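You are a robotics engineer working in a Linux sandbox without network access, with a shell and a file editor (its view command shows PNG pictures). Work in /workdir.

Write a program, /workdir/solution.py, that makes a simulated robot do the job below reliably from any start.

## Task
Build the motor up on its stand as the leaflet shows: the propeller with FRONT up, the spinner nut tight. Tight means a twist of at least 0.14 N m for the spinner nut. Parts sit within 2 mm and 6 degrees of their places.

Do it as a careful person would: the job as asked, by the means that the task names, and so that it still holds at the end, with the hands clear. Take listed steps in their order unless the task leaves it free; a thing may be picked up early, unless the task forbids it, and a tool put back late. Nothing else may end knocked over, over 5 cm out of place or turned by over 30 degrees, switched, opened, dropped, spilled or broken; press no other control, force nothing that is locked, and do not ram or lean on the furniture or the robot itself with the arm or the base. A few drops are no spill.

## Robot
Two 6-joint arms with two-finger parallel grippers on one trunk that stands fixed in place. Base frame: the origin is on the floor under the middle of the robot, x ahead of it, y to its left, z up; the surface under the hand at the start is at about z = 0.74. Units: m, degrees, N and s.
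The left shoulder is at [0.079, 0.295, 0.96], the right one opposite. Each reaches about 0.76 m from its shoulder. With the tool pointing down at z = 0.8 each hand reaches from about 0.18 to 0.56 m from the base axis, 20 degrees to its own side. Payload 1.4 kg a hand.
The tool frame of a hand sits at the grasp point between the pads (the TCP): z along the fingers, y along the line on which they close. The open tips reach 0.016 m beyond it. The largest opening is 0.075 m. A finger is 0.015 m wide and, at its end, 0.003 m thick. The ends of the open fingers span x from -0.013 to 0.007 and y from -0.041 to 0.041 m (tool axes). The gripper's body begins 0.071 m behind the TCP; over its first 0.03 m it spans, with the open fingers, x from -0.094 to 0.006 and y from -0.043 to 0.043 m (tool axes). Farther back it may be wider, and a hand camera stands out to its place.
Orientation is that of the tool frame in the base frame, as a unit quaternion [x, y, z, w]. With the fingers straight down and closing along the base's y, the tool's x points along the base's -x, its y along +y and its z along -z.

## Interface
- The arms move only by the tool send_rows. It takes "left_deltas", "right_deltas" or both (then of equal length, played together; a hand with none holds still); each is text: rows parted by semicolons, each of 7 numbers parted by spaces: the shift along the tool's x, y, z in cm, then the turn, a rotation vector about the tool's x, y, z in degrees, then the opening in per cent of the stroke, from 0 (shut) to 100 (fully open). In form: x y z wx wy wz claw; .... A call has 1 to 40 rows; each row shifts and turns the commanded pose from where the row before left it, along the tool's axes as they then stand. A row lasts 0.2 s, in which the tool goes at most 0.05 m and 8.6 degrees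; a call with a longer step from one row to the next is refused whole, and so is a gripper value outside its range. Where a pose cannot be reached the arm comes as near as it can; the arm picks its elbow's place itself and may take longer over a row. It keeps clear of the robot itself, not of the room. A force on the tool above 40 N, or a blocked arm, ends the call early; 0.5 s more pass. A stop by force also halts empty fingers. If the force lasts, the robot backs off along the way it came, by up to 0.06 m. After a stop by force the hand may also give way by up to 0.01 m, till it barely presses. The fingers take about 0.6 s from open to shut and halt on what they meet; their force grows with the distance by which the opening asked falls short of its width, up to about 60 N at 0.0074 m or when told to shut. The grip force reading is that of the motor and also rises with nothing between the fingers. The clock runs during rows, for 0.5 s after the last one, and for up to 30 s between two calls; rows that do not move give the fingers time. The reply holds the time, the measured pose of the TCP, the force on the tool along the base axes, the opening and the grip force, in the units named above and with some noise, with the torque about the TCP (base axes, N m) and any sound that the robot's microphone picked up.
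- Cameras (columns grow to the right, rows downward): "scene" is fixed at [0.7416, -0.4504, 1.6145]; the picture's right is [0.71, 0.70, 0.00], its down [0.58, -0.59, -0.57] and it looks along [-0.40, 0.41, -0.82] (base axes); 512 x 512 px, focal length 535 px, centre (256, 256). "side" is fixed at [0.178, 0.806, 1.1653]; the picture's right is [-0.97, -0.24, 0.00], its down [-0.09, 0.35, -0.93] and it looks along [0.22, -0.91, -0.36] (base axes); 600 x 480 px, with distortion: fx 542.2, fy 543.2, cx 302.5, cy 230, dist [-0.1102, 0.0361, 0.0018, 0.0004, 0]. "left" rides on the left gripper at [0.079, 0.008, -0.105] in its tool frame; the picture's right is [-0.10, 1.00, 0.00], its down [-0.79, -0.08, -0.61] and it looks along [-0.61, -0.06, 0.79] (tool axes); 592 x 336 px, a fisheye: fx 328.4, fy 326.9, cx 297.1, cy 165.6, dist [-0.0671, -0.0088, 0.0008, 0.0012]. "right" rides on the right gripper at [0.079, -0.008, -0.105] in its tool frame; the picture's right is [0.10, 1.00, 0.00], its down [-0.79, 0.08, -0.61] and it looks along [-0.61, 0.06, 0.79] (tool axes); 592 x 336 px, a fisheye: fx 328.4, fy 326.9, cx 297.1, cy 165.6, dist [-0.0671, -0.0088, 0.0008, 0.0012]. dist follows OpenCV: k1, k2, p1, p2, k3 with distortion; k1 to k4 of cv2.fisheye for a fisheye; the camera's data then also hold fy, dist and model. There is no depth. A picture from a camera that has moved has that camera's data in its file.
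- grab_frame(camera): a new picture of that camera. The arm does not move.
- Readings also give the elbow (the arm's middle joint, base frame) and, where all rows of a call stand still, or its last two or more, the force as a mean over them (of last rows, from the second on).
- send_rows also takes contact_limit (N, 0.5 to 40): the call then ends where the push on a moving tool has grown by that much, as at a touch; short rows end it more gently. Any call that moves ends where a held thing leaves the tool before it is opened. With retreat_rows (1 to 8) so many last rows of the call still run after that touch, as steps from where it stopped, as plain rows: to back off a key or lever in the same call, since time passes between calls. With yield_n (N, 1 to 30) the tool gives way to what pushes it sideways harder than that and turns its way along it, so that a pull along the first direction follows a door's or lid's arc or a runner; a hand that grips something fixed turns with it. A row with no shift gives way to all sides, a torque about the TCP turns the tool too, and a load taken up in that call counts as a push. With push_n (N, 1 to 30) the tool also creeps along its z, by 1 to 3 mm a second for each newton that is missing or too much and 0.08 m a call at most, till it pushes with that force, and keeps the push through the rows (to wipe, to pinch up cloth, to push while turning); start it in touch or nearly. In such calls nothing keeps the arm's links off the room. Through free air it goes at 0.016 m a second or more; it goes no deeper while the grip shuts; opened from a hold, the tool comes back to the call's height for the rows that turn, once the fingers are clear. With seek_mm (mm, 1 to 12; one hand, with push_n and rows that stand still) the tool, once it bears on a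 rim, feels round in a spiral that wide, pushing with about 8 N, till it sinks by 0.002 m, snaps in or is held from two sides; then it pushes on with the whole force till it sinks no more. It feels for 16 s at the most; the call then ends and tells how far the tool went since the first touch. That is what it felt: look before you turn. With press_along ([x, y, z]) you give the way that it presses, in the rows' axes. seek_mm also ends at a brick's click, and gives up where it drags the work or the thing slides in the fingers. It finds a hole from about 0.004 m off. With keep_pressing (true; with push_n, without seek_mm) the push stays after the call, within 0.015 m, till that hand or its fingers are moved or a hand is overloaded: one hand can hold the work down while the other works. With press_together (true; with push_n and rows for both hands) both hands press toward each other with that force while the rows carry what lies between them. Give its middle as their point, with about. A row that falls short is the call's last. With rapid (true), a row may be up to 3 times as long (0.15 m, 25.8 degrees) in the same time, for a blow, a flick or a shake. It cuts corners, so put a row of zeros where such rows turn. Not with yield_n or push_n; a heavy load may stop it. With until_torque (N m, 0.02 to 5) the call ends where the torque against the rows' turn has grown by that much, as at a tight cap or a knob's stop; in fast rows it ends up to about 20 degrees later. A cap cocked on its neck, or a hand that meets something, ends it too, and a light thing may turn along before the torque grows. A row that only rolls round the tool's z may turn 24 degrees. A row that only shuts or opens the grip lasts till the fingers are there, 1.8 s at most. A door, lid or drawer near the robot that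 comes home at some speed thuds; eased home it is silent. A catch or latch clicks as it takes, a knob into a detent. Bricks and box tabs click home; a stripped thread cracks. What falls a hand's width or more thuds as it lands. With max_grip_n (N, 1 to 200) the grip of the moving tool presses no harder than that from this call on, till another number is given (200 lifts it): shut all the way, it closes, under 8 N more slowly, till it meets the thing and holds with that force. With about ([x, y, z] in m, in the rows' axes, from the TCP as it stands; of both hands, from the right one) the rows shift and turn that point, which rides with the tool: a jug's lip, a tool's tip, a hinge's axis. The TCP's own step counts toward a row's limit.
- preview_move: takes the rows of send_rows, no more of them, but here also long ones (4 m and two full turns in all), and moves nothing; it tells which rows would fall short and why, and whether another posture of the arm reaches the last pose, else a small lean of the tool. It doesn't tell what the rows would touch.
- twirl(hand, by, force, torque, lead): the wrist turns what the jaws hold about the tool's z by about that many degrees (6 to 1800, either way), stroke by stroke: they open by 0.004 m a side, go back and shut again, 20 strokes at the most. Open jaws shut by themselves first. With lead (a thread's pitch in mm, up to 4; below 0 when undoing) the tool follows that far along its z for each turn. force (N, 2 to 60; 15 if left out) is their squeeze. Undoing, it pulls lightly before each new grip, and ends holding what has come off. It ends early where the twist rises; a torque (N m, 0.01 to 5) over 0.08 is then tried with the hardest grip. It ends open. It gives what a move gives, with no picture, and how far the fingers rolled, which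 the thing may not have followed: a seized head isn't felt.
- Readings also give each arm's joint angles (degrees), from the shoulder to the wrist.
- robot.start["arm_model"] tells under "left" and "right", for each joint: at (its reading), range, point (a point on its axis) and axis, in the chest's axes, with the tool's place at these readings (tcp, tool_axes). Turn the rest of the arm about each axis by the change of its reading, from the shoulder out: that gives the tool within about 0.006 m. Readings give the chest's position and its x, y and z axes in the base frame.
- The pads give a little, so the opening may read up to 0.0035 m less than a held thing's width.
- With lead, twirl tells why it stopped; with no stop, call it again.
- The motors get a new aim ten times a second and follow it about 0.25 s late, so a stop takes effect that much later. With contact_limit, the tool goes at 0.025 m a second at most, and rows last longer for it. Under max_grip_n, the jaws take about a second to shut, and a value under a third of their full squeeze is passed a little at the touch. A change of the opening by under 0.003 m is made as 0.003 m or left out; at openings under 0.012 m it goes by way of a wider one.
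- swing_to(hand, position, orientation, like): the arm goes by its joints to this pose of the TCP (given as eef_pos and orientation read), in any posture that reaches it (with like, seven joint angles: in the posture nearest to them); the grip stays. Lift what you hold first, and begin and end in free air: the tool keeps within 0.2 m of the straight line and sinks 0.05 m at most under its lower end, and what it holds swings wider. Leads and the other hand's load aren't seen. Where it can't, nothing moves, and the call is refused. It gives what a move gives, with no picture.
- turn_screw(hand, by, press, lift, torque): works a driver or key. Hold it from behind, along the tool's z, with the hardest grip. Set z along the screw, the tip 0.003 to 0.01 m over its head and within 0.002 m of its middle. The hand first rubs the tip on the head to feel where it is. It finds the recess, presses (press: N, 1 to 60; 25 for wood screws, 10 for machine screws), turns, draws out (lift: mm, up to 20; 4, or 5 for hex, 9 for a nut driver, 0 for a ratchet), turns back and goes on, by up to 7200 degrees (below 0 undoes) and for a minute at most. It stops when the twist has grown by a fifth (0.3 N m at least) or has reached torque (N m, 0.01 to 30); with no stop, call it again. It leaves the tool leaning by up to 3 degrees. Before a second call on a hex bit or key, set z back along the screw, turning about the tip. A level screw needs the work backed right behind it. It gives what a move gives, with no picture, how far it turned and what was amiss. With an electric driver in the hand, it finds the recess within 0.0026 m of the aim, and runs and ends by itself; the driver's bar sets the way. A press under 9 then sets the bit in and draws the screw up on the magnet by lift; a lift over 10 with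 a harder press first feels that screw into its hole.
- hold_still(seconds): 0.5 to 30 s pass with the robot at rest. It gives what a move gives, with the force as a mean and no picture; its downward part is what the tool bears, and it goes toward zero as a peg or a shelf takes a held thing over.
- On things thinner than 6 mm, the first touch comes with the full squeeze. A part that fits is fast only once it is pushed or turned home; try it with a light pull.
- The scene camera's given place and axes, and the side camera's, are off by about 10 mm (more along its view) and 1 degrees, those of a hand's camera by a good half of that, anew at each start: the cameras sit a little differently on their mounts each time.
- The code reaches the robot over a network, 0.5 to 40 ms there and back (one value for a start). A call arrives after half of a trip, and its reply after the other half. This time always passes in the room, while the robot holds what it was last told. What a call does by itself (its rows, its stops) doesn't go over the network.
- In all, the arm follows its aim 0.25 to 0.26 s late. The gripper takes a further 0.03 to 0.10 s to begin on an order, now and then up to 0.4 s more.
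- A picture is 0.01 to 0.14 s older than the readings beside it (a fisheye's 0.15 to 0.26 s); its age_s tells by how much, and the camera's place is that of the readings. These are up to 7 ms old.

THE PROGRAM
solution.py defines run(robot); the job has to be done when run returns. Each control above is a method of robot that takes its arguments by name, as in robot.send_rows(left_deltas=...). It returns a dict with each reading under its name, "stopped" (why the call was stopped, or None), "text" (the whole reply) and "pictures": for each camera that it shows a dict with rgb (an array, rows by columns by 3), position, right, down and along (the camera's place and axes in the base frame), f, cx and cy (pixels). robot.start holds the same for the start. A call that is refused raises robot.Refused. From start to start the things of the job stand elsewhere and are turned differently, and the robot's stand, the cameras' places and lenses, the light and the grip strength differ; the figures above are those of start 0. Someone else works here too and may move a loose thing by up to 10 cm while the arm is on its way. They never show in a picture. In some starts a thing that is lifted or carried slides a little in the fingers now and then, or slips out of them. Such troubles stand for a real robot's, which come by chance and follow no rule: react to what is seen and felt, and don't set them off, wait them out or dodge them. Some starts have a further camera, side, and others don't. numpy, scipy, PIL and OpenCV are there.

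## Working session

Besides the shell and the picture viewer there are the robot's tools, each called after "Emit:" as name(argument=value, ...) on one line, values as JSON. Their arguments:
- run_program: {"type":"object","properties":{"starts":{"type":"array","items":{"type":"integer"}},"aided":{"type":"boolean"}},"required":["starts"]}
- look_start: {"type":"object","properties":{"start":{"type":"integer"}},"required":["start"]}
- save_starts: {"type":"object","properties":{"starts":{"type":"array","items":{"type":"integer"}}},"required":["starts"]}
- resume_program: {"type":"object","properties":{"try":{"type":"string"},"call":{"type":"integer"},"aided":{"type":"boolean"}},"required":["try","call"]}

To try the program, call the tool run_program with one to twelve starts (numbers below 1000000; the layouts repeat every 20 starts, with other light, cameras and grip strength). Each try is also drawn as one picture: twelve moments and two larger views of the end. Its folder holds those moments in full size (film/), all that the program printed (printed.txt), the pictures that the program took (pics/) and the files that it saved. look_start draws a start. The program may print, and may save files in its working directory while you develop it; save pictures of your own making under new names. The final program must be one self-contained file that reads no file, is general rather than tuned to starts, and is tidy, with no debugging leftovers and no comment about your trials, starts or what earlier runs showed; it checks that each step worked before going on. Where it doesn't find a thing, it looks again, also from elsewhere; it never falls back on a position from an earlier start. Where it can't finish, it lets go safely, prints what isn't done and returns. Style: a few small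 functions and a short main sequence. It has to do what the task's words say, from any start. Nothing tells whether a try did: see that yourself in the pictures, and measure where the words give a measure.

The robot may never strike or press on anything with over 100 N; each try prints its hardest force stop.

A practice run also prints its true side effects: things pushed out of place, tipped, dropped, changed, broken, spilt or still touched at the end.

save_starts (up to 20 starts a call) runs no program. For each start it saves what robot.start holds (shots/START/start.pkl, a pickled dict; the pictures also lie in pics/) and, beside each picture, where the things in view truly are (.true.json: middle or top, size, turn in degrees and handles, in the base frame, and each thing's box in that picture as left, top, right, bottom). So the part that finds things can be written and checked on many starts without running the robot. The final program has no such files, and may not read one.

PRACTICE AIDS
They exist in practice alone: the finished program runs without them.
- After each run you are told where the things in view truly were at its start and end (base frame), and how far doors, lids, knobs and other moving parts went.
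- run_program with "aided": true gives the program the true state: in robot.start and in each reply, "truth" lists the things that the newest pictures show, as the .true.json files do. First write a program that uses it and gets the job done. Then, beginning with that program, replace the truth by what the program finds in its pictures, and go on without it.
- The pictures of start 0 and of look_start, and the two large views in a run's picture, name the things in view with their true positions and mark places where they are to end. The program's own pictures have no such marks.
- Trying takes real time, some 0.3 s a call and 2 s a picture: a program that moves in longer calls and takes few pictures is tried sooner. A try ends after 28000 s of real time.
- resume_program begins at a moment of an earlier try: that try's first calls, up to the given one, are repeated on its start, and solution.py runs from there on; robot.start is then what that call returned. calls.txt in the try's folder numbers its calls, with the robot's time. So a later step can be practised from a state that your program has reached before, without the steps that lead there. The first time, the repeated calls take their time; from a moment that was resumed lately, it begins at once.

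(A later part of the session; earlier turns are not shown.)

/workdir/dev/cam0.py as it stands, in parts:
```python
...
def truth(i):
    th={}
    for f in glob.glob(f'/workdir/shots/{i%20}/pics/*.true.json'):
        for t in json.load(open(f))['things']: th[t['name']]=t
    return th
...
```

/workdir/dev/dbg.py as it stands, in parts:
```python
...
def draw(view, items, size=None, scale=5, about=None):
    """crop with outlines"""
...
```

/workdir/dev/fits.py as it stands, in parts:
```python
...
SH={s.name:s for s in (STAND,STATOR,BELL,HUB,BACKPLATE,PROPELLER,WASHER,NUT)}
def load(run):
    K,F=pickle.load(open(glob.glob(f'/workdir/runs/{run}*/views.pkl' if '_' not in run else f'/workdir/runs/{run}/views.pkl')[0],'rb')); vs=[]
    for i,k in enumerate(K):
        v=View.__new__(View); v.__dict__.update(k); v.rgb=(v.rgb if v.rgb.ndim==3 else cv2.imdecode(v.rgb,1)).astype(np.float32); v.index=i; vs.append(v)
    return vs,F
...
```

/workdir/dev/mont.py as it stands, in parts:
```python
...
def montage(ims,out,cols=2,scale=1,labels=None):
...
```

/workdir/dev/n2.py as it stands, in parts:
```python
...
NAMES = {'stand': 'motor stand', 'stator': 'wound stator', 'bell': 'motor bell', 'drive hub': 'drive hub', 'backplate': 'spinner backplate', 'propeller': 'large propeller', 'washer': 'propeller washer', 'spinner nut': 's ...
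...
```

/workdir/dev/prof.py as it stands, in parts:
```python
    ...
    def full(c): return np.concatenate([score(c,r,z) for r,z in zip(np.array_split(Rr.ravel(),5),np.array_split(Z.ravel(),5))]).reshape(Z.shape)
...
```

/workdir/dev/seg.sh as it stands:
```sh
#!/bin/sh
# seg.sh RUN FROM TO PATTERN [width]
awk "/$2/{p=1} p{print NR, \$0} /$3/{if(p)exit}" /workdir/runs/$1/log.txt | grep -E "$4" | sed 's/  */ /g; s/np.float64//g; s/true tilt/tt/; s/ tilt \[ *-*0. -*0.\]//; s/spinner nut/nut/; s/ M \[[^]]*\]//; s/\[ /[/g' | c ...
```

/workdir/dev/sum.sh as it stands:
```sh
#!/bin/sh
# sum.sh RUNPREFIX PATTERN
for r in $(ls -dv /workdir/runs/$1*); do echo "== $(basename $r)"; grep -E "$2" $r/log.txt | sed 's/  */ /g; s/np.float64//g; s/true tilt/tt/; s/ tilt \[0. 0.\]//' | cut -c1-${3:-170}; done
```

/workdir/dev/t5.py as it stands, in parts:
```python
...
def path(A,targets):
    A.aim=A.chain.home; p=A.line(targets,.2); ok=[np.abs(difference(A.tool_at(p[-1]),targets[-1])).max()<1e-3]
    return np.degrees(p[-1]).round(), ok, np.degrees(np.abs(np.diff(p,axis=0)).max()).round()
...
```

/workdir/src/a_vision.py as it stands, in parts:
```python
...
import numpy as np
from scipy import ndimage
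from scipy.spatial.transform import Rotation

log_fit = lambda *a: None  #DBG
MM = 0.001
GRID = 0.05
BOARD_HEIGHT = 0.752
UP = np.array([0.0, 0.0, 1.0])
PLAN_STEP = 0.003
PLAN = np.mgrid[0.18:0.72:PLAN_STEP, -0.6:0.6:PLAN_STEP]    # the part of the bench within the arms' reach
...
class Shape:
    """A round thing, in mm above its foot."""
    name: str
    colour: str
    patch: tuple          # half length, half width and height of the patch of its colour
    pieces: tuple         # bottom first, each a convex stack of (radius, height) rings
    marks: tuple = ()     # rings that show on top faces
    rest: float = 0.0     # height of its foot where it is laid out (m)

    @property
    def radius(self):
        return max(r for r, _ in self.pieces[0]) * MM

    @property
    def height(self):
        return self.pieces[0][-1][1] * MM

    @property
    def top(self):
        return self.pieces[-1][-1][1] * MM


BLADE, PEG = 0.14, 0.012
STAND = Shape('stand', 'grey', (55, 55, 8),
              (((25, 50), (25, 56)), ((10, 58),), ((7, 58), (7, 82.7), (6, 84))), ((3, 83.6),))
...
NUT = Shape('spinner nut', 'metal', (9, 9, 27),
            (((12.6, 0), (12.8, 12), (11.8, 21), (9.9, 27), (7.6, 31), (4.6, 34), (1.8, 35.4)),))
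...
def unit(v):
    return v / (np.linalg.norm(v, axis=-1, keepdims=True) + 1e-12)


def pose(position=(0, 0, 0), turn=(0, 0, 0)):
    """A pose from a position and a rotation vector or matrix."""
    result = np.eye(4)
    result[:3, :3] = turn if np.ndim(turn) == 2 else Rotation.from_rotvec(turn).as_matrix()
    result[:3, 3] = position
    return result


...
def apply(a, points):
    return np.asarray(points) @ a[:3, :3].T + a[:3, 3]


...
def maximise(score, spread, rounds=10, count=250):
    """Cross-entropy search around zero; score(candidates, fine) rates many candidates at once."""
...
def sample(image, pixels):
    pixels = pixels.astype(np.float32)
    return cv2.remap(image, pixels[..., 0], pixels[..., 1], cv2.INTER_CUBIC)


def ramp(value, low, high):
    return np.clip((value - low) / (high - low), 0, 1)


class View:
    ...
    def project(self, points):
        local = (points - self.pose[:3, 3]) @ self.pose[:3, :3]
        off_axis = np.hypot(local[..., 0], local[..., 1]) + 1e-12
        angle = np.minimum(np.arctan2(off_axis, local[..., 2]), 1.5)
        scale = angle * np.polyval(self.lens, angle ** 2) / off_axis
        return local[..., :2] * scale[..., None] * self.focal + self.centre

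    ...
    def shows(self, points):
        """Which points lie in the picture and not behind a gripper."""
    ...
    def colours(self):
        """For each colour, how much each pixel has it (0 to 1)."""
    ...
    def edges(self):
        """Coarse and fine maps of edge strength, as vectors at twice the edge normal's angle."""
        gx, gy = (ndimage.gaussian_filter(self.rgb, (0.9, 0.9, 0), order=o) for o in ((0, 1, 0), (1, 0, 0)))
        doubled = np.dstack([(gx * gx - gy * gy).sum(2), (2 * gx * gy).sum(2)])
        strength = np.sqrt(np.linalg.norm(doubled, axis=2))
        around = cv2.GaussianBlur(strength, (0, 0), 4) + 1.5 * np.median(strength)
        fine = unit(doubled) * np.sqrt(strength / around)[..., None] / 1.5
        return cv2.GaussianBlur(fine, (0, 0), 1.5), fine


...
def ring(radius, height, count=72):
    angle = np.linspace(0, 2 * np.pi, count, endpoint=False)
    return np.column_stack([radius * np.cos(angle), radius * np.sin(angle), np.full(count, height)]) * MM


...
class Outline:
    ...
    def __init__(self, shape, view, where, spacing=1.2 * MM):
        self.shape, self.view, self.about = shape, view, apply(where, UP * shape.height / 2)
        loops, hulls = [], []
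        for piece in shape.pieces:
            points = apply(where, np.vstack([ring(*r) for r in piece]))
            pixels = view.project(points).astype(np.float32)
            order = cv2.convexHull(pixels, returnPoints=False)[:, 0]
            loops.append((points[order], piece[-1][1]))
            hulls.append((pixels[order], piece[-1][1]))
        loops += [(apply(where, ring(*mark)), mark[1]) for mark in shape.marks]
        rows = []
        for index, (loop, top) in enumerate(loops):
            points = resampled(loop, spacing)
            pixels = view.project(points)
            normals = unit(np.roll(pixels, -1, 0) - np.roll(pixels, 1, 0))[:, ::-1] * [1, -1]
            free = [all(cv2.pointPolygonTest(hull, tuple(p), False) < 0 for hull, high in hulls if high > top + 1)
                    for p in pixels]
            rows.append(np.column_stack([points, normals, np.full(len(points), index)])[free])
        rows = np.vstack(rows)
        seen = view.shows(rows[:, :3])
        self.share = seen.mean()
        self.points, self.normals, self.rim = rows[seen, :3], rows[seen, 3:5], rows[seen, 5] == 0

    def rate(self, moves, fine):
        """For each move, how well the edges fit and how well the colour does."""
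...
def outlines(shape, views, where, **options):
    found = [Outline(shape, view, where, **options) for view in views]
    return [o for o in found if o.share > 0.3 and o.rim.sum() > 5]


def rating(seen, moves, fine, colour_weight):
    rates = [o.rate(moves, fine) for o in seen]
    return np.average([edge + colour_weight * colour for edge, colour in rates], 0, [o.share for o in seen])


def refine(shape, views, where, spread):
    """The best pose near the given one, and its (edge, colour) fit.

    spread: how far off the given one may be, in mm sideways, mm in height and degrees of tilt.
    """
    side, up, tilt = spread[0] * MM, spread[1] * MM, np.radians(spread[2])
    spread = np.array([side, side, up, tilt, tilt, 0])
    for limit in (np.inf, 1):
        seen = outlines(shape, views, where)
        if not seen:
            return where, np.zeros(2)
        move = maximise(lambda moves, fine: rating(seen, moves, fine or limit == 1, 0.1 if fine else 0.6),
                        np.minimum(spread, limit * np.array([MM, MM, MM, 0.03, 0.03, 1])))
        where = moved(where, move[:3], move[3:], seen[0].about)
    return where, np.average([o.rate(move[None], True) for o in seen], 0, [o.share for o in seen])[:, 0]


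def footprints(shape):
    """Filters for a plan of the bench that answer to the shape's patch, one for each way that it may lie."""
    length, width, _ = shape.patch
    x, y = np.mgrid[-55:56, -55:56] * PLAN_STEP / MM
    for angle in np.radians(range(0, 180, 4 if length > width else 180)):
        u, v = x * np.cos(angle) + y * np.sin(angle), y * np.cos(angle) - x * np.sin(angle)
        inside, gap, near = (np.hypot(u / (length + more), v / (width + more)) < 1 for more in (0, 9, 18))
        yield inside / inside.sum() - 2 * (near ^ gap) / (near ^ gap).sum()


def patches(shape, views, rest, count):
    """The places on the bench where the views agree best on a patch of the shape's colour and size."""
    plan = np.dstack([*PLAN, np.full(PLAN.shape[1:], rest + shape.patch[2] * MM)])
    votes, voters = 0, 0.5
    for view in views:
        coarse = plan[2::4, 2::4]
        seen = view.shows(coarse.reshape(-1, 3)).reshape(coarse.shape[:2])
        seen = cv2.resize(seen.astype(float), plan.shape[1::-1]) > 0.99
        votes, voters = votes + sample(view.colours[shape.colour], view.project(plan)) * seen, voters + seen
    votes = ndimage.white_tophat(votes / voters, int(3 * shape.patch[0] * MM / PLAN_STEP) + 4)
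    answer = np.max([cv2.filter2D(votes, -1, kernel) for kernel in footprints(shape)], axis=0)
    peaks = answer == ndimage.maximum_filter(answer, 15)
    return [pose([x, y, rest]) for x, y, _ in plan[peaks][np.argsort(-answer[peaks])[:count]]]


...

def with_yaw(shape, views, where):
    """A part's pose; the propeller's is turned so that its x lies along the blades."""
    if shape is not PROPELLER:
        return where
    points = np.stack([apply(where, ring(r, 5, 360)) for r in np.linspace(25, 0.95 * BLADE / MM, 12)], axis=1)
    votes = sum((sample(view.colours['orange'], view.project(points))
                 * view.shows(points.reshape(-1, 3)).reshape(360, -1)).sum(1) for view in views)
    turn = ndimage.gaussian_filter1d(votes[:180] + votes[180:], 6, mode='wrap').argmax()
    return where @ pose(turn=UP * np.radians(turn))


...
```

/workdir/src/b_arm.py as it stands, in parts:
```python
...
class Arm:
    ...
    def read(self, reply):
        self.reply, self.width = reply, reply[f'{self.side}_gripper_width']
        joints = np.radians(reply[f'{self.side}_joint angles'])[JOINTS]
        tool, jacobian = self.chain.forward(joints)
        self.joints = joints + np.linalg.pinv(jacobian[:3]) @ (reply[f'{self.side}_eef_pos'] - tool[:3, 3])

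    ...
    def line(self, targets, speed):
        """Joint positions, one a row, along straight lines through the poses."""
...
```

View /workdir/view/a.png

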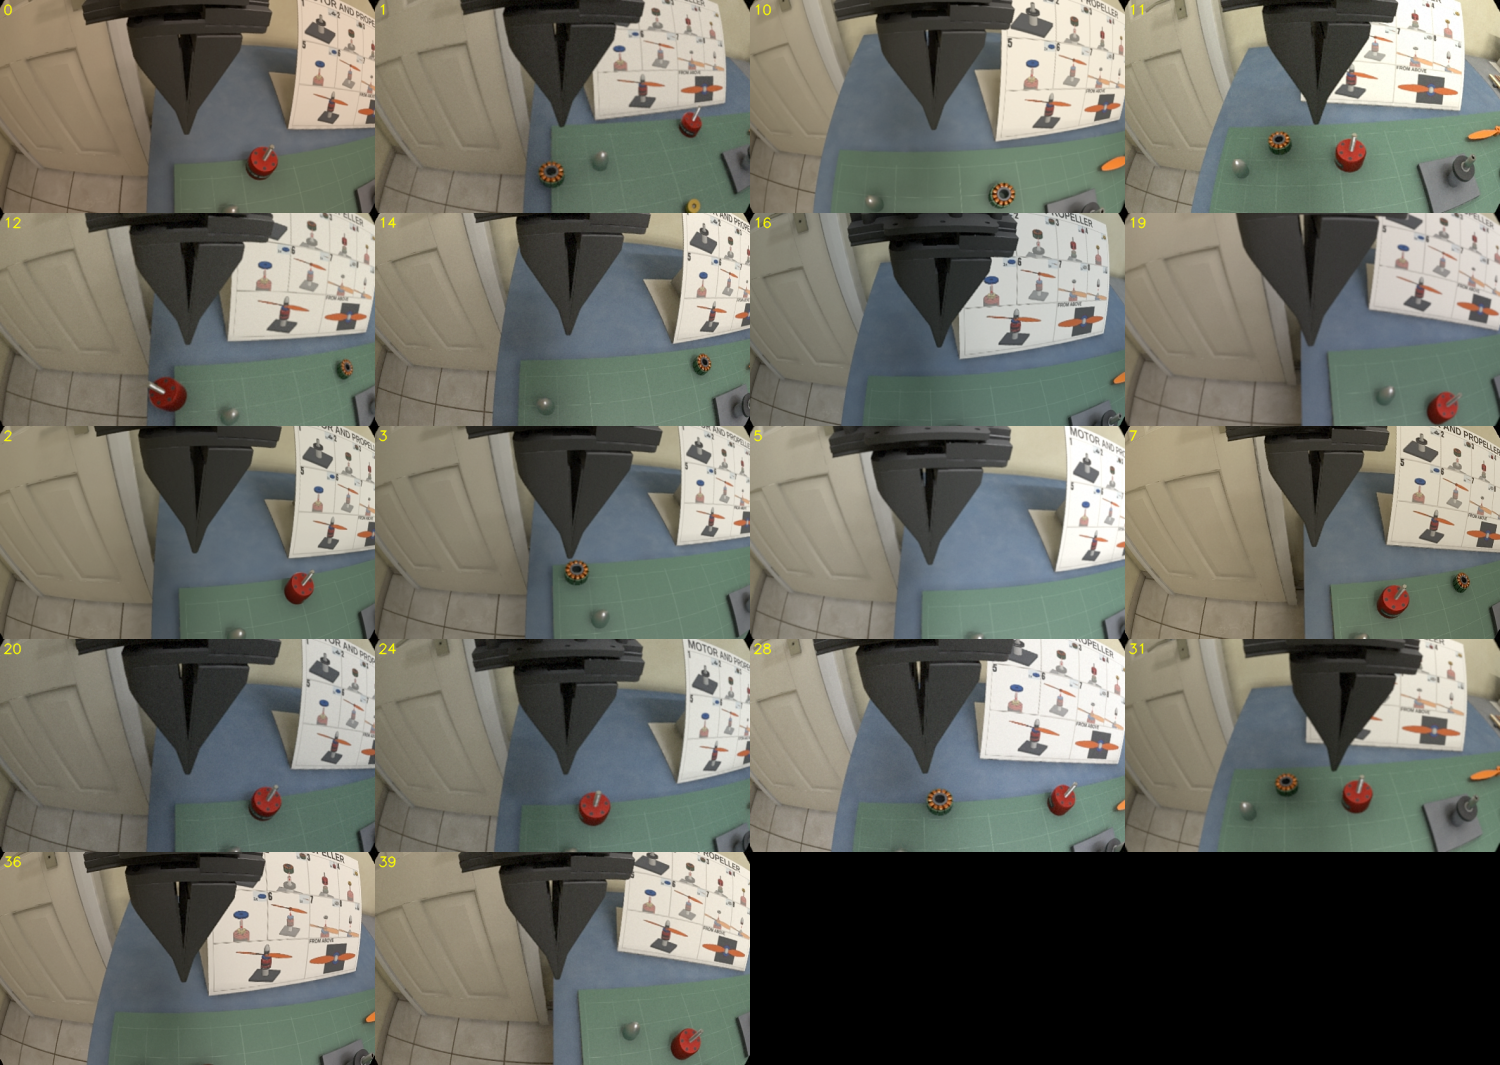

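```bash
cd /workdir && grep -n "TROUBLE" runs/023_start31/log.txt | cut -c1-150; dev/seg.sh 023_start31 "FIT seated stand" "FIT seated bell" " t |TROUBLE|GRIP|FIT" 175 | head -70
```

```text
137:TROUBLE something is in the way of the left hand (array([0.56, 0.19, 0.  ]), 0, 163.0)
287:TROUBLE test drop (array([0.42, 0.29, 0.01]), 0, -90.0)
382:TROUBLE test drop (array([ 0.42, -0.09, -0.  ]), 39, -84.0)
486:TROUBLE test drop (array([ 0.55, -0.13,  0.01]), 0, -90.0)
581:TROUBLE test drop (array([ 0.42, -0.17,  0.01]), 0, -90.0)
681:TROUBLE test drop (array([0.52, 0.46, 0.  ]), 0, -23.0)
59 FIT seated stand [12, 13] [460.8 100.5 -0.6] fit [0.78 0.65] ERR [0.8 0.5 -0.6] tt 0 yaw -90.0
61 t 71.0 r 19 move at [312.27 -330.76 202.15] err [-1.75 -1.64 -3.84 -0.12 0.49 -0.33] F [2.29, -0.11, 1.18] w 74.9 0.0 
62 t 74.2 l 12 move at [570.8 396.93 203.18] err [-0.89 0.43 -1.18 0.15 0.7 -0.26] F [4.12, 0.77, 1.35] w 0.0 39.8 
63 t 76.2 l 7 move at [555.45 404.83 95.59] err [0.7 0.1 2.13 0.14 -0.13 0.14] F [-4.49, -1.51, 0.09] w 75.0 0.1 
66 t 79.0 l 11 move at [558.36 383.93 93.31] err [0.54 0.16 -0.15 -0.15 -0.16 -0.21] F [-6.97, -0.44, -0.36] w 75.0 0.0 
69 FIT locate stator [14, 15] [579.2 398.1 0. ] fit [0.56 0.44] ERR [0.2 0.1 0. ] tt 0 yaw -104.0
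70 FIT leaning stator [14, 15] [579.8 398. -1. ] tilt [1. 0.] fit [0.57 0.44] ERR [0.8 0. -1. ] tt 0 yaw -104.0
71 GRIP stator left 22.0 8.402 8.402 room 0.021
73 t 83.3 l 13 move at [577.3 398.25 60.49] err [3.12 0.85 11.58 0.25 -1.73 -0.23] F [-4.98, -1.36, -0.33] w 64.0 0.1 
74 t 86.0 l 11 wiggle at [571.67 396.05 42.83] err [-2.51 -1.35 -6.08 -0.22 1.23 -0.06] F [-6.92, -0.79, -0.46] w 64.0 0.0 
77 FIT ready stator [16] [579.4 398. 0. ] fit [0.6 0.36] ERR [0.4 0. 0. ] tt 0 yaw -104.0
78 t 89.5 l 13 wiggle at [574.87 397.87 22.06] err [0.44 0.59 0.85 -0.09 -0.18 0.13] F [-3.05, -0.43, 0.07] w 64.0 0.1 
79 t 92.2 l 11 wiggle at [573.83 397.54 19.82] err [-0.61 0.26 -1.39 0.04 0.16 -0.08] F [-3.25, -0.17, -0.28] w 64.0 0.1 
80 t 95.0 l 11 wiggle at [573.83 396.52 19.93] err [-0.6 -0.76 -1.28 -0.11 0.16 -0.09] F [-3.12, -0.26, -0.23] w 64.0 0.0 
81 t 97.7 l 11 wiggle at [574.51 398.17 20.5 ] err [0.07 0.89 -0.71 0.06 -0.05 -0.02] F [-6.47, -1.34, -0.32] w 64.0 0.2 
82 t 99.0 l 3 grip {'max_grip_n': 50} at [574.9 397.96 20.63] err [0.47 0.68 -0.58 0.11 -0.12 0.06] F [-5.24, -0.86, 0.17] w 39.7 51.6 
85 FIT gripped stator [17] [579.2 399.9 0. ] fit [0.54 0.15] ERR [0.2 -0.1 0. ] tt 0 yaw -104.0
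87 t 101.2 l 6 move at [569.33 400.38 41.93] err [-5.17 1.18 -9.37 0. 1.3 0.21] F [-1.97, -0.3, -3.65] w 39.7 51.8 
88 t 105.7 l 20 move at [452.19 100.56 140.45] err [-4.12 -1.83 -4.84 0.29 0.71 -0.29] F [-0.08, 0.33, 0.17] w 39.7 52.5 
89 t 108.7 l 12 wiggle at [453.85 104.01 124.03] err [-2.01 1.4 -3.27 0.62 0.39 -0.04] F [-2.6, 1.44, -2.14] w 39.7 52.2 
92 FIT assumed stator [18] [460.8 103.6 102.9] tilt [0. -1.] fit [0.55 0.16] ERR [-0.2 0.6 0.9] tt 1 yaw -138.0
93 FIT carried stator [18] [460.8 103.6 102.8] tilt [0. -1.] fit [0.55 0.15] ERR [-0.2 0.6 0.8] tt 1 yaw -138.0
95 t 112.2 l 12 wiggle at [457.36 101.95 109.31] err [0.59 -0.2 -0.11 0.22 -0.01 -0.03] F [-0.86, 0.53, -1.49] w 39.7 52.1 
96 t 115.0 l 11 wiggle at [457.31 102.18 107.4 ] err [0.54 0.03 -2.03 0.06 0.16 0.08] F [-0.76, 0.43, -2.22] w 39.7 52.0 
97 t 117.7 l 11 wiggle at [455.7 102.82 108.36] err [-1.07 0.68 -1.06 0.15 0.18 0.08] F [-2.29, 0.94, -2.54] w 39.7 51.2 
98 t 120.5 l 11 wiggle at [455.97 102.12 109.41] err [-0.8 -0.03 -0.02 0.08 0.11 -0.1 ] F [-2.15, 1.43, -2.52] w 39.7 51.8 
99 t 123.2 l 11 wiggle at [456.49 102.65 109.33] err [-0.28 0.5 -0.09 0.12 0.04 -0.21] F [-1.84, 1.19, -2.24] w 39.7 51.9 
103 t 125.8 l 10 land at [455.97 103. 101.44] err [1.84 -0.73 4.71 -0.29 -0.61 -0.03] F [0.31, -0.68, 0.49] w 39.7 51.8 
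105 t 129.2 l 14 wiggle at [456.07 102.63 79.13] err [-0.24 0.24 -0.3 0.06 0.11 -0.03] F [-4.16, 2.27, -1.05] w 39.7 51.9 
107 t 131.9 l 11 wiggle at [456.18 102.64 79.33] err [0.11 0.02 0.2 -0.06 0.06 -0.09] F [-3.27, 1.47, -2.11] w 39.7 52.4 
108 t 133.2 l 3 grip at [456.96 101.64 79.56] err [0.89 -0.99 0.43 -0.19 -0.25 -0.16] F [0.38, -0.11, -0.89] w 55.9 0.1 
109 t 135.0 l 6 move at [460.47 100.05 113.22] err [3.52 -1.59 3.67 -0.55 -0.67 -0.18] F [-0.37, -0.18, -2.5] w 55.9 0.0 
110 t 136.6 l 5 move at [462.92 99.96 190.45] err [2.45 -0.09 5.36 -0.44 -0.95 -0.14] F [-1.83, 0.61, -3.08] w 55.9 0.0 
111 t 138.2 l 5 move at [459.39 101.09 211.22] err [2.92 -1.24 5.84 -0.46 -1.07 0.09] F [4.78, -2.45, 1.14] w 55.9 0.1 
112 t 140.2 l 7 move at [451.16 113.58 189.79] err [2.3 -1.35 6.12 -0.52 -0.88 -0.1 ] F [-4.92, 1.78, -1.43] w 74.9 0.1 
115 t 143.0 l 11 move at [443.97 99.45 189.73] err [2.13 -1.32 6.06 -0.22 -1.02 0.11] F [-3.66, 2.46, -1.18] w 74.9 0.2 
118 FIT seated stator [20, 21] [460. 100.4 56.6] fit [0.48 0.52] ERR [0. 0.4 -1.4] tt 0 yaw -139.0
120 t 147.1 l 14 move at [540.07 281.45 211.35] err [1.84 -0.09 6.42 -0.68 -0.71 0.64] F [-6.03, 0.61, -1.51] w 74.9 0.0 
121 t 149.0 l 7 move at [530.24 288.83 146.67] err [2.55 -1.34 6. -0.58 -0.7 0.17] F [-7.92, 0.01, -1.9] w 74.9 0.0 
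124 t 151.9 l 11 move at [529.33 272.97 145.48] err [2.69 -1.42 4.81 -0.19 -0.74 0.17] F [-5.2, 0.9, -0.4] w 74.9 0.1 
127 FIT locate bell [22, 23] [541.8 270.9 0. ] fit [0.18 0.31] ERR [-22.2 79.9 0. ] tt 0 yaw 163.0
128 FIT leaning bell [22, 23] [547.5 265.3 2.1] fit [0.38 0.34] ERR [-16.5 74.3 2.1] tt 0 yaw 163.0
129 GRIP bell left 14.963 -5.535 -5.535 room 0.058
131 t 161.8 l 11 move at [553.87 262.1 81.42] err [9.45 -3.69 21.65 -0.68 -3.73 -0.17] F [-4.04, 1.17, -0.41] w 74.9 0.1 
132 t 164.5 l 11 wiggle at [536.64 267.35 43.3 ] err [-7.78 1.56 -16.47 0.27 3.16 0.22] F [-2.78, 0.35, -0.77] w 74.9 0.2 
133 t 167.5 l 12 wiggle at [529.29 269.17 30.6 ] err [-7.34 1.82 -12.7 0.41 2.58 0.21] F [1.62, -0.03, -0.08] w 74.9 0.0 
134 t 168.6 l 3 grip at [529.29 269.17 30.5 ] err [-7.34 1.82 -12.8 0.41 2.59 0.21] F [0.1, -0.37, 0.3] w 74.9 0.0 
135 t 170.0 l 4 move at [524.03 271.08 43.4 ] err [-5.26 1.91 -17.1 0.35 2.76 0.25] F [3.87, 0.02, -0.05] w 74.9 0.2 
136 t 171.9 l 7 move at [517.2 273.69 183.41] err [2.97 1.73 2.05 0.19 -0.54 0.43] F [7.82, -1.08, 1.24] w 74.9 0.1 
137 TROUBLE something is in the way of the left hand (array([0.56, 0.19, 0. ]), 0, 163.0)
138 t 174.7 l 10 move at [452.3 101.58 199.24] err [-3.91 -0.78 -6.13 0.19 1.39 -0.26] F [-8.25, 4.41, -3.89] w 74.9 0.0 
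139 t 176.6 l 7 move at [447.32 115.02 199.95] err [-1.28 0.07 0.28 0.21 0.51 0.13] F [-6.15, 1.97, -2.18] w 74.9 0.0 
142 t 179.4 l 11 move at [441.99 100.46 200.86] err [0.4 -0.33 1.19 -0.09 0.12 -0.11] F [-0.09, 1.23, -0.2] w 74.9 0.0 
145 FIT seated bell [24, 25] [462. 99.3 44.8] fit [0.24 0. ] ERR [-102. -91.7 44.8] tt 0 yaw 163.0
```

```bash
cd /workdir && cat dev/big.py; python3 dev/big.py 023 14 30 | cut -c1-190 | head -50
```

```text
import re,sys,glob,numpy as np
for f in sorted(glob.glob(f'/workdir/runs/{sys.argv[1]}*/log.txt')):
    last=''
    for i,l in enumerate(open(f),1):
        if l.startswith(('GRIP','ENTER','SLID','DOWN','SEAT','TWIST','held','land','TROUBLE','YAWS')): last=' '.join(l.split()[:2])[:14]
        m=re.match(r'\s+t (\S+) (\w) (\d+) (\w+).*at \[(.*?)\] err \[(.*?)\] F \[(.*?)\]',l)
        if m:
            e=np.array(m[6].split(),float); F=np.array(m[7].split(','),float)
            if np.linalg.norm(e[:3])>float(sys.argv[2]) or np.linalg.norm(F)>float(sys.argv[3]): print(f.split('/')[-2][4:],i,last,'|',m[2],m[3],m[4],np.array(m[5].split(),float).round().astype(int),e.round().astype(int),F.round().astype(int))
start20 709 land 1.3 | l 10 land [385 -80 149] [ 25 -32   3  -7  -6   0] [ 0 -1 14]
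start20 711 ENTER spinner | l 11 wiggle [390 -87 143] [ 30 -38 -11  -8  -6   0] [ 2 -3  8]
start20 713 ENTER spinner | l 12 wiggle [390 -87 144] [ 30 -38 -19  -7  -6   0] [ 5 -6  6]
start20 715 ENTER spinner | l 13 wiggle [390 -86 143] [ 31 -38 -10  -8  -6   0] [ 1 -2  8]
start20 717 DOWN [54.07 | l 16 wiggle [ 403 -102  121] [ 13 -16 -21  -3  -2   0] [-1  0  4]
start20 718 DOWN [54.07 | l 3 grip [395 -97 114] [  5 -11 -29  -1   0   0] [-1  0  4]
start20 719 DOWN [54.07 | l 4 move [ 396 -105  101] [  1  -8 -43   0   1   0] [-3  2  2]
start20 720 DOWN [54.07 | l 4 move [381 -88 160] [-15  17 -24   7   6   0] [-4  6 -2]
start24 314 held [ | l 16 move [349   4 170] [ -6  -1 -13   1   1   0] [-3  3 -1]
start31 131 GRIP bell | l 11 move [554 262  81] [ 9 -4 22 -1 -4  0] [-4  1  0]
start31 132 GRIP bell | l 11 wiggle [537 267  43] [ -8   2 -16   0   3   0] [-3  0 -1]
start31 133 GRIP bell | l 12 wiggle [529 269  31] [ -7   2 -13   0   3   0] [2 0 0]
start31 134 GRIP bell | l 3 grip [529 269  30] [ -7   2 -13   0   3   0] [0 0 0]
start31 135 GRIP bell | l 4 move [524 271  43] [ -5   2 -17   0   3   0] [4 0 0]
start31 205 GRIP bell | l 11 move [562 192  74] [ 2  0 17 -1 -2  0] [-5  1  0]
start31 206 GRIP bell | l 11 wiggle [557 194  43] [ -3   1 -14   1   2   0] [ 3 -1 -1]
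start31 220 held [ | l 14 move [444 105 135] [-12   3 -12   1   2   0] [-3  2 -2]
start36 555 GRIP washer | r 11 wiggle [ 312 -203   18] [-11  10   0   3   3   0] [-1  1  8]
start36 644 GRIP spinner | r 20 move [ 325 -225   42] [-4 -1  6  0  0 -1] [-40  -7  75]
start36 728 GRIP spinner | r 20 move [ 321 -224   40] [-8  0  4  0  1  0] [-12  -5  29]
start39 229 held [ | l 17 move [435 138 180] [ 27 235  32   1   1  24] [ 1 -1 -1]
start39 240 SLID bell | l 14 wiggle [441 139  46] [ 3  2 20  0 -1  0] [-4  4 14]
start39 299 DOWN [ | l 5 move [ 412 -100  205] [ 3 -3 18 -2 -2  0] [-5  5 -3]
start39 840 SLID spinner | l 12 wiggle [ 411 -100  167] [ 1 -1 17 -1 -1  0] [-8  8 -2]
start39 841 SLID spinner | l 11 wiggle [ 413 -104  166] [ 4 -6 16 -2 -2  0] [-6  8  1]
start39 842 SLID spinner | l 11 wiggle [ 413 -104  165] [ 4 -6 15 -2 -2  0] [-5  6  4]
start39 843 SLID spinner | l 11 wiggle [ 414 -105  164] [ 4 -6 14 -2 -2  0] [ 0  0 10]
start39 844 SLID spinner | l 11 wiggle [ 415 -104  164] [ 5 -6 14 -2 -2  0] [ 2 -2 13]
start39 845 SLID spinner | l 11 wiggle [ 415 -106  163] [ 5 -8 13 -2 -2  0] [-1  1 12]
start39 846 SLID spinner | l 11 wiggle [ 414 -105  162] [ 5 -7 12 -3 -2  0] [-5  6 12]
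start39 851 land 1.3 | l 10 land [ 413 -104  156] [ 4 -7 18 -3 -3  0] [-1  0 22]
start39 857 ENTER spinner | l 12 wiggle [ 415 -106  161] [ 10 -12  -8  -2  -2   0] [ 0 -1 14]
start39 871 SLID spinner | l 11 wiggle [407 -95 171] [ 1 -1 14 -1 -1  0] [-5  5 24]
start39 873 SLID spinner | l 6 move [402 -86 178] [ -5   8 -22   3   3   0] [-2  3 -5]
start39 874 SLID spinner | l 19 move [490 223  86] [11 -9 19 -1 -3  0] [-1  0 10]
start39 880 SLID spinner | l 12 wiggle [490 225  81] [11 -6 34 -2 -4  0] [-9  1 23]
start39 883 SLID spinner | l 6 move [485 223  95] [ -6  -1 -21   0   2   0] [-1  0 -3]
```

```bash
cd /workdir && sed -n 215,262p runs/023_start39/log.txt | grep -v "view\|grid" | sed 's/  */ /g; s/ M \[[^]]*\]//' | cut -c1-200; echo; sed -n 305,335p runs/023_start24/log.txt | grep -v "view\|grid" | sed 's/  */ /g; s/ M \[[^]]*\]//' | cut -c1-200; dev/sum.sh 02[23] "SLID" | awk '/==/{printf "\n%s ", $2} /SLID/{v=$(NF-1); if (v>1.5||v<-1.5) printf "%s:%s ", $2, v}'
```

```text
GRIP bell left 22.0 -25.44 -25.44 room 0.021
PREVIEW every row is in reach
 t 251.5 l 12 move at [435.04 135.54 54.27] err [-1.61 -1.87 -2.93 0.14 0.23 -0.07] F [0.53, 0.63, 1.91] w 74.5 0.0 
 t 254.2 l 11 wiggle at [434.71 136.8 53.59] err [-1.94 -0.61 -3.62 -0.03 0.4 0.18] F [0.28, -0.04, -0.91] w 74.5 0.0 
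 FIT ready bell [42] [441.3 135.4 0. ] tilt [0. 0.] fit [0.72 0.68] ERR [0.3 0.4 0. ] true tilt 0 yaw 18.0
 t 258.0 l 14 wiggle at [437.35 137.14 25.79] err [ 0.61 -0.42 0.58 -0.29 -0.05 -0.27] F [-0.52, -0.11, -0.54] w 74.5 0.0 
 t 259.1 l 3 grip {'max_grip_n': 50} at [436.96 136.68 25.59] err [ 0.22 -0.88 0.38 -0.18 -0.05 -0.15] F [-0.87, 0.02, 0.81] w 49.3 48.9 
 FIT gripped bell [43] [441. 134.8 0. ] tilt [-0. 0.] fit [0.77 0.8 ] ERR [ 0. -0.2 0. ] true tilt 0 yaw 18.0
held [ 5.63 0. 25.68] 49.3
 t 261.2 l 6 move at [433.6 138.27 49.89] err [-3.45 1.44 -6.01 0.6 1.29 -0.19] F [-0.81, 0.58, -4.03] w 49.3 49.6 
 t 262.9 l 17 move at [434.64 138.41 180.11] err [ 27.04 234.76 32.21 0.84 0.88 24.28] F [1.3, -0.7, -0.9] w 5.0 0.1 ['stopped in row 5 (left hand): the held thing left the tool; the commanded pose is
STOPPED ['stopped in row 5 (left hand): the held thing left the tool; the commanded pose is now the measured one'] stopped in row 5 (left hand): the held thing left the tool; the commanded pose is now
 t 264.7 l 6 move at [434.54 139.44 208.4 ] err [-0.1 1.04 -1.71 -0.1 0.02 0.16] F [-1.67, 0.47, -2.68] w 0.0 22.1 
 t 267.0 l 9 move at [436.17 136.34 64.9 ] err [-1.14 -1.05 -1. -0.06 0.18 0.04] F [0.74, 0.11, 1.85] w 0.0 22.3 
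 FIT assumed bell [44] [440.8 135. 39.4] tilt [0. 0.] fit [-0.06 0.02] ERR [ 6.8 7. 39.4] true tilt 0 yaw 14.0
 FIT carried bell [44] [440.8 135. -4.9] tilt [0. 0.] fit [0.04 0.36] ERR [ 6.8 7. -4.9] true tilt 0 yaw 14.0
SLID bell -44.365 0.0
 t 270.7 l 13 wiggle at [440.28 139.91 49.47] err [ 2.96 2.51 3.56 0.37 -0.53 0.19] F [1.2, -0.26, 1.81] w 0.0 22.2 
 t 273.5 l 11 wiggle at [440.5 139.43 49.12] err [ 3.18 2.04 3.22 0.36 -0.81 0.34] F [-1.77, 2.37, 1.9] w 0.0 22.5 
 t 276.8 l 14 wiggle at [440.72 138.94 46.29] err [ 3.4 1.55 20.38 0.13 -0.9 0.29] F [-3.58, 3.97, 14.39] w 0.0 22.3 
 t 279.9 l 13 wiggle at [441.11 139.32 48.68] err [ 0.39 0.38 2.39 0.11 -0.12 0.08] F [-2.34, 2.87, 2.54] w 0.0 22.3 
 t 281.3 l 3 grip at [444.03 139.01 50.26] err [ 3.31 0.07 3.98 0.16 -0.92 0.2 ] F [0.49, 1.51, 2.92] w 16.0 0.0 
 t 283.0 l 6 move at [441.38 139.87 73.77] err [-2.65 0.85 -6.5 0.39 0.84 -0.01] F [-0.23, 0.21, -2.65] w 16.0 0.1 
 t 284.7 l 6 move at [440.66 140.14 179.41] err [-0.72 0.27 -5.72 -0.21 0.86 -0.17] F [-1.23, 0.06, -2.48] w 16.0 0.0 
TROUBLE stopped in row 5 (left hand): the held thing left the tool; the commanded pose is now the measured one (array([0.43, 0.13, 0. ]), 0, 14.0)
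 t 288.3 l 14 move at [399.17 -97.33 202.35] err [-6.66 -2.95 -2. -0.52 0.8 -0.78] F [-6.47, 7.63, -3.12] w 16.0 0.0 
 t 290.3 l 7 move at [400.59 -71.79 194.4 ] err [-1.78 -2.09 -0.9 -0.59 0.48 -0.25] F [-3.65, 2.95, -1.13] w 75.0 0.0 
 t 293.1 l 11 move at [378.54 -89.59 195.63] err [-3.59 -2.97 0.33 -0.61 0.74 -0.67] F [-3.64, 5.47, -1.89] w 75.0 0.0 
 FIT seated bell [45, 46] [ 410.5 -100.4 49.8] tilt [0. 0.] fit [0.18 0. ] ERR [ -23.5 -221.4 49.8] true tilt 0 yaw 12.0
SEAT bell [ 0.14 -0.57 -9.24]
 t 297.2 l 14 move at [439.63 135.82 201.1 ] err [-1.34 0.27 -4.93 -0.34 1.06 -0.24] F [-7.46, 3.59, -2.99] w 75.0 0.1 
 t 299.1 l 7 move at [425.92 148.16 134.66] err [-3.48 -1.64 -6.01 -0.13 1.41 -0.33] F [3.88, -2.37, -0.36] w 75.0 0.0 
 t 302.0 l 11 move at [419.78 132.64 136.73] err [-2.84 -2.88 -3.94 -0.35 0.79 -0.43] F [-3.91, 2.62, -0.82] w 75.0 0.1 
 FIT locate bell [47, 48] [431.2 126.1 0. ] tilt [0. 0.] fit [0.27 0.6 ] ERR [-2.8 5.1 0. ] true tilt 0 yaw 12.0

 t 363.1 l 11 wiggle at [291.03 212.55 16.99] err [ 3.16 -0.55 2.27 -0.36 -0.65 -0.04] F [-0.89, 1.85, 5.78] w 49.6 0.1 ['stops so far: 1, the hardest at 40 N']
 t 365.8 l 11 wiggle at [290.75 212.66 17.21] err [ 2.87 -0.44 2.49 -0.27 -0.63 0.26] F [0.3, 3.0, 5.76] w 49.6 0.0 ['stops so far: 1, the hardest at 40 N']
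 t 368.5 l 11 wiggle at [290.63 212.85 16.89] err [ 2.76 -0.25 2.17 -0.4 -0.63 0.11] F [-1.85, 3.66, 7.85] w 49.6 0.1 ['stops so far: 1, the hardest at 40 N']
 t 369.7 l 3 grip {'max_grip_n': 50} at [289.55 211.66 16.58] err [ 1.68 -1.44 1.86 -0.42 -0.47 -0.19] F [-0.59, 2.41, 8.53] w 24.5 51.9 ['stops so far: 1, the hardest at 40 N']
 FIT gripped drive hub [56] [292.2 205. 0. ] tilt [-0. 0.] fit [0.47 1. ] ERR [-0.8 2. 1. ] true tilt 179 yaw -139.0
held [ 5.81 0. 18.34] 24.5
 t 371.6 l 6 move at [281.55 209.42 42.73] err [-8.13 -2.08 -5.23 0.48 1.4 -0.98] F [0.13, 0.51, -2.45] w 24.5 51.6 ['stops so far: 1, the hardest at 40 N']
 t 375.4 l 16 move at [349.4 4.14 169.87] err [ -6.32 -0.63 -13.08 1.14 1.46 -0.2 ] F [-2.69, 3.22, -0.85] w 24.5 52.3 ['stops so far: 1, the hardest at 40 N']
 t 378.3 l 12 wiggle at [354.67 5.22 160.21] err [-0.71 0.09 -4.74 0.5 0.59 -0.1 ] F [-0.19, 0.02, -0.87] w 24.5 51.7 ['stops so far: 1, the hardest at 40 N']
 FIT assumed drive hub [57] [357.2 0.8 139.5] tilt [ 1. -1.] fit [0.42 0.88] ERR [-0.8 2.8 1.5] true tilt 178 yaw -115.0
 FIT carried drive hub [57] [357.2 0.8 140.2] tilt [ 1. -1.] fit [0.58 1.01] ERR [-0.8 2.8 2.2] true tilt 178 yaw -115.0
SLID drive hub 0.722 24.5
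 t 381.6 l 12 wiggle at [355.14 4.82 145.47] err [-0.72 0.17 -0.75 0.2 0.2 -0.03] F [0.93, -0.64, -0.32] w 24.5 52.4 ['stops so far: 1, the hardest at 40 N']
 t 384.3 l 11 wiggle at [354.74 4.92 145.67] err [-1.11 0.27 -0.55 0.15 0.25 0.03] F [-0.29, 0.83, -0.35] w 24.5 52.0 ['stops so far: 1, the hardest at 40 N']
 t 387.0 l 11 wiggle at [356.42 4.11 145.89] err [ 0.57 -0.54 -0.33 0.13 0.02 0.05] F [0.47, -0.42, -0.04] w 24.5 51.8 ['stops so far: 1, the hardest at 40 N']
 t 389.8 l 11 wiggle at [355.54 5.52 144.76] err [-0.31 0.87 -1.46 0.08 0.32 0.02] F [1.25, -1.09, -0.64] w 24.5 52.4 ['stops so far: 1, the hardest at 40 N']
land 0.767 0.47 [-0.01 0.17 2.6 ]
 t 392.4 l 10 land at [358.06 1.6 143.76] err [ 3.49 -4.21 9.27 -1.48 -1.22 -0.09] F [-3.11, 3.48, 3.42] w 24.5 51.9 ['stops so far: 1, the hardest at 40 N']
ENTER drive hub [ 4.49 -0.62 1.58]
 t 395.1 l 11 wiggle at [357.46 2.11 144.46] err [ 2.08 -3.01 2.24 -0.64 -0.54 0.08] F [2.04, -1.73, 1.39] w 24.5 51.6 ['stops so far: 1, the hardest at 40 N']
ENTER drive hub [ 3.86 -0.64 2.34]
 t 397.8 l 11 wiggle at [357.76 2.01 144.16] err [ 2.37 -3.11 1.94 -0.62 -0.6 -0.1 ] F [-0.71, 0.57, 1.53] w 24.5 52.3 ['stops so far: 1, the hardest at 40 N']
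ENTER drive hub [ 4.14 -0.5 2.04]
 t 400.9 l 13 wiggle at [355.13 4.7 164.52] err [-0.25 -0.42 0.3 -0.01 0.12 -0.1 ] F [-0.66, 0.57, -0.87] w 24.5 51.9 ['stops so far: 1, the hardest at 40 N']

022_start0 stator:-5.064 spinner:4.252 spinner:-5.614 
022_start1 
022_start2 bell:-15.552 
022_start3 stator:-2.005 
022_start5 
022_start7 
022_start10 bell:-2.271 spinner:-2.613 
022_start11 drive:-1.512 
022_start12 stator:-1.639 
022_start14 
022_start16 spinner:5.131 spinner:2.615 spinner:-11.784 
022_start19 
023_start20 spinner:-6.579 
023_start24 
023_start28 
023_start31 
023_start36 
023_start39 bell:-44.365 spinner:-6.352 
```

```bash
cd /workdir && cp -r src src_023 && python3 - <<'E'
import re
p='src/a_vision.py'; s=open(p).read()

s=s.replace("""BOARD_HEIGHT = 0.752
""","""BOARD_HEIGHT, TABLE, PEG = 0.752, -0.012, 0.012
""")
s=s.replace("BLADE, PEG = 0.14, 0.012","BLADE = 0.14")

s=s.replace("""    @property
    def top(self):
        return self.pieces[-1][-1][1] * MM
""","""    @property
    def top(self):
        return self.pieces[-1][-1][1] * MM

    def middle(self, where):
        return apply(where, UP * self.height / 2)
""")
s=s.replace("self.shape, self.view, self.about = shape, view, apply(where, UP * shape.height / 2)","self.shape, self.view, self.about = shape, view, shape.middle(where)")

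a=s.index("def refine("); b=s.index("def footprints(")
s=s[:a]+'''def refine(shape, views, where, spread):
    """The best pose near the given one, and its (edge, colour) fit.

    spread: how far off the given one may be, in mm sideways, in mm in height and degrees of tilt.
    """
    side, up, tilt = spread[0] * MM, spread[1] * MM, np.radians(spread[2])
    spread, axes = np.array([side, side, up, tilt, tilt, 0]), block_diag(np.eye(3), where[:3, :3].T)
    for limit in (np.inf, 1):
        seen = outlines(shape, views, where)
        if not seen:
            return where, np.zeros(2)
        move = maximise(lambda moves, fine: rating(seen, moves @ axes, fine or limit == 1, 0.1 if fine else 0.6),
                        np.minimum(spread, limit * np.array([MM, MM, MM, 0.03, 0.03, 1]))) @ axes
        where = moved(where, move[:3], move[3:], seen[0].about)
    return where, np.average([o.rate(move[None], True) for o in seen], 0, [o.share for o in seen])[:, 0]


'''+s[b:]
s=s.replace("from scipy import ndimage\n","from scipy import ndimage\nfrom scipy.linalg import block_diag\n")

a=s.index("def patches("); b=s.index("def with_yaw(")
s=s[:a]+'''def around(point, radius):
    """The part of the bench's plan that lies near a point."""
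    return np.hypot(PLAN[0] - point[0], PLAN[1] - point[1]) < radius


def patches(shape, views, area, height):
    """The places in an area where the views agree best on a patch of the shape's colour and size."""
    plan = np.dstack([*PLAN, np.full(PLAN.shape[1:], height)])
    votes, voters = 0, 0.5
    for view in views:
        coarse = plan[2::4, 2::4]
        seen = view.shows(coarse.reshape(-1, 3)).reshape(coarse.shape[:2])
        seen = cv2.resize(seen.astype(float), plan.shape[1::-1]) > 0.99
        votes, voters = votes + sample(view.colours[shape.colour], view.project(plan)) * seen, voters + seen
    votes = ndimage.white_tophat(votes / voters, int(3 * shape.patch[0] * MM / PLAN_STEP) + 4)
    answer = np.max([cv2.filter2D(votes, -1, kernel) for kernel in footprints(shape)], axis=0)
    peaks = (answer == ndimage.maximum_filter(answer, 15)) & area
    return plan[peaks][np.argsort(-answer[peaks])[:20]] * [1, 1, 0]


def stances(shape):
    """The ways in which a loose part may rest, each as the height of its patch and its poses at the origin."""
    for floor in {shape.rest, 0, TABLE}:
        yield floor + shape.patch[2] * MM, [pose(UP * floor)]
        if shape is NUT:
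            yield floor + shape.radius, [pose(UP * (floor + shape.radius), axis * np.radians(100))
                                         @ pose(-UP * shape.height / 2) for axis in unit(ring(1, 0, 12))]


def merit(fit, count):
    """How good an (edge, colour) fit over so many views is."""
    return (fit[0] + 0.2 * fit[1]) * ramp(fit[1], 0.0, 0.08) * count / (count + 0.5)


def candidates(shape, views, area):
    """The likeliest poses of a thing in an area, with their merits."""
    steps = np.arange(-3 - shape.patch[1] // 6, 4 + shape.patch[1] // 6) * 2 * MM
    moves = np.array([(x, y, 0, 0, 0, 0) for x in steps for y in steps])
    for height, poses in stances(shape):
        rough = []
        for where in (moved(each, place) for place in patches(shape, views, area, height) for each in poses):
            seen = outlines(shape, views, where, spacing=3 * MM)
            if seen:
                rates = rating(seen, moves, False, 0.2)
                rough.append((rates.max(), moved(where, moves[rates.argmax(), :3])))
        for _, where in sorted(rough, key=lambda r: -r[0])[:4]:
            where, fit = refine(shape, views, where, (3, 0, 8 if len(poses) > 1 else 0))
            count = len(outlines(shape, views, where, spacing=3 * MM))
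            if merit(fit, count) > 0.3: log_fit('find', shape, [o.view for o in outlines(shape, views, where)], where, fit)  #DBG
            yield merit(fit, count), where


def find(shape, views, area, least):
    """The best pose of a thing in an area, or None if none has the least merit."""
    best, where = max(candidates(shape, views, area), key=lambda candidate: candidate[0], default=(0, None))
    return with_yaw(shape, views, where) if best > least else None


def pinpoint(shape, views, near):
    """The pose of a loose part in close views, even if it leans on something. None if they don't show it."""
    where = find(shape, views, around(near, 0.04), 0.1)
    if where is None:
        return None
    where, fit = refine(shape, views, where, (1, 0, 0))
    log_fit('locate', shape, views, where, fit)  #DBG
    leans = np.vstack([np.zeros(3), unit(ring(1, 0, 8 if fit[0] < 0.55 else 0)) * 0.4])
    leaning, better = max((refine(shape, views, moved(where, turn=lean, about=shape.middle(where)), (4, 5, 12))
                           for lean in leans), key=lambda result: result[1][0])
    log_fit('leaning', shape, views, leaning, better)  #DBG
    if better[0] > fit[0] + 0.12:
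        where, fit = leaning, better
    return with_yaw(shape, views, where) if merit(fit, len(views)) > 0.35 else None


'''+s[b:]
s=s.replace("around = cv2.GaussianBlur(strength","nearby = cv2.GaussianBlur(strength").replace("np.sqrt(strength / around)","np.sqrt(strength / nearby)")
open(p,'w').write(s)
E
cat > dev/p1.py <<'E'
"""survey candidates per stance, with truth"""
import sys,time; sys.path.insert(0,'/workdir/dev')
from n2 import *
def surveys(vs,F):
    # groups of 8 survey views: opening < 5mm
    out=[];i=2
    while i<len(vs):
        if all(j<len(vs) and len(vs[j].grippers)==2 for j in range(i,i+8)): out.append(list(range(i,i+8))); i+=8
        else: i+=1
    return out or [list(range(4,12))]
if __name__=='__main__':
  for run in sys.argv[2:]:
    vs,F=load(run)
    for idx in surveys(vs,F)[slice(*eval(sys.argv[1]))]:
        views=[vs[i] for i in idx]; area=np.ones(PLAN.shape[1:],bool); line=[]
        for sh in SH.values():
            if NAMES[sh.name] not in views[-1].truth: continue
            if sh is not STAND and views[-1].truth[NAMES[sh.name]]['foot_top_z'][0]>.79: continue
            t0=time.time(); C=sorted(candidates(sh,views,area),key=lambda c:-c[0])
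            if sh is STAND: 
                tb=views[-1].truth; off=C[0][1][:2,3]-tb['motor stand']['centre'][:2] if idx[0]<8 else None
                if off is None: off=[w for t,n,i,w,f in F if n=='stand'][0][:2,3]-vs[11].truth['motor stand']['centre'][:2]
            tp=np.array(views[-1].truth[NAMES[sh.name]]['centre'][:2])+off
            tr=[c for c in C if np.linalg.norm(sh.middle(c[1])[:2]-tp)<.02]; fa=[c for c in C if np.linalg.norm(sh.middle(c[1])[:2]-tp)>=.02]
            d=lambda c:f"{c[0]:.2f}{'L' if c[1][2,2]<.5 else ''}@{sh.middle(c[1])[2]*1e3:.0f}"
            line.append(f"{sh.name[-5:]} {d(tr[0]) if tr else '--'}/{d(fa[0]) if fa else '-'} {time.time()-t0:.0f}s")
            area&=~around(tp,.02)
        print(run[4:],idx[0],' | '.join(line),flush=True)
E
export OMP_NUM_THREADS=1; (python3 dev/p1.py 0,1 023_start20 023_start24 023_start28 > /tmp/a.txt 2>&1 &) ; python3 dev/p1.py 0,4 023_start36; cat /tmp/a.txt
```

```text
start36 4 stand 0.85@28/0.24@28 8s | tator 0.49@11/0.50@-1 6s | bell 0.75@15/0.03@15 13s | e hub 0.81@16/0.35@-8 7s | plate 0.97@14/0.43@-10 13s | eller 0.56@17/0.27@5 8s | asher 0.75@14/0.33@-10 7s | r nut 0.38@18/0.39L@1 12s
start20 4 stand 0.73@28/0.26@28 8s | tator 0.55@11/0.34@-1 7s | bell 0.83@15/0.01@3 13s | e hub 0.86@16/0.34@-8 7s | plate 0.87@14/0.49@-10 11s | eller 0.46@17/0.20@5 7s | asher 0.61@14/0.31@2 5s | r nut 0.59@18/0.41L@1 10s
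```

```bash
cd /workdir && cat /tmp/a.txt; grep "FIT find spinner" runs/023_start36/log.txt | cut -c1-130 | head -20; cat > dev/p2.py <<'E'
import sys,time; sys.path.insert(0,'/workdir/dev')
from n2 import *
ims=[];lab=[]
for spec in sys.argv[1:]:
    run,first,name=spec.split(':'); vs,F=load(run); views=vs[int(first):int(first)+8]; sh=[s for n,s in SH.items() if name in n][0]
    C=sorted(candidates(sh,views,np.ones(PLAN.shape[1:],bool)),key=lambda c:-c[0])
    for m,w in C[:6]:
        os_=outlines(sh,views,w); fit=refine(sh,views,w,(0,0,0))[1]
        print(spec,f'{m:.2f}',sh.middle(w)*1e3,'L' if w[2,2]<.5 else '',len(os_),fit.round(2).tolist())
        for o in os_[:2]: ims.append(draw(o.view,[(sh,w)])); lab.append(f'{o.view.index} {m:.2f}')
montage(ims,'/workdir/view/a.png',8,5/8,lab)
E
```

```text
start20 4 stand 0.73@28/0.26@28 8s | tator 0.55@11/0.34@-1 7s | bell 0.83@15/0.01@3 13s | e hub 0.86@16/0.34@-8 7s | plate 0.87@14/0.49@-10 11s | eller 0.46@17/0.20@5 7s | asher 0.61@14/0.31@2 5s | r nut 0.59@18/0.41L@1 10s
 FIT find spinner nut [7, 8, 9] [421.5 400.    0. ] tilt [0. 0.] fit [0.39 0.25] ERR [ 0.5 -1.   0. ] true tilt 0 yaw 47.0
 FIT find spinner nut [94, 95, 101] [ 355.  -219.4    0. ] tilt [0. 0.] fit [0.27 0.49] ERR [ -55.  -699.4   20. ] true tilt 102 y
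 FIT find spinner nut [94, 95, 98, 101] [ 314.9 -142.5    0. ] tilt [0. 0.] fit [0.29 0.28] ERR [ -95.1 -622.5   20. ] true tilt 1
```

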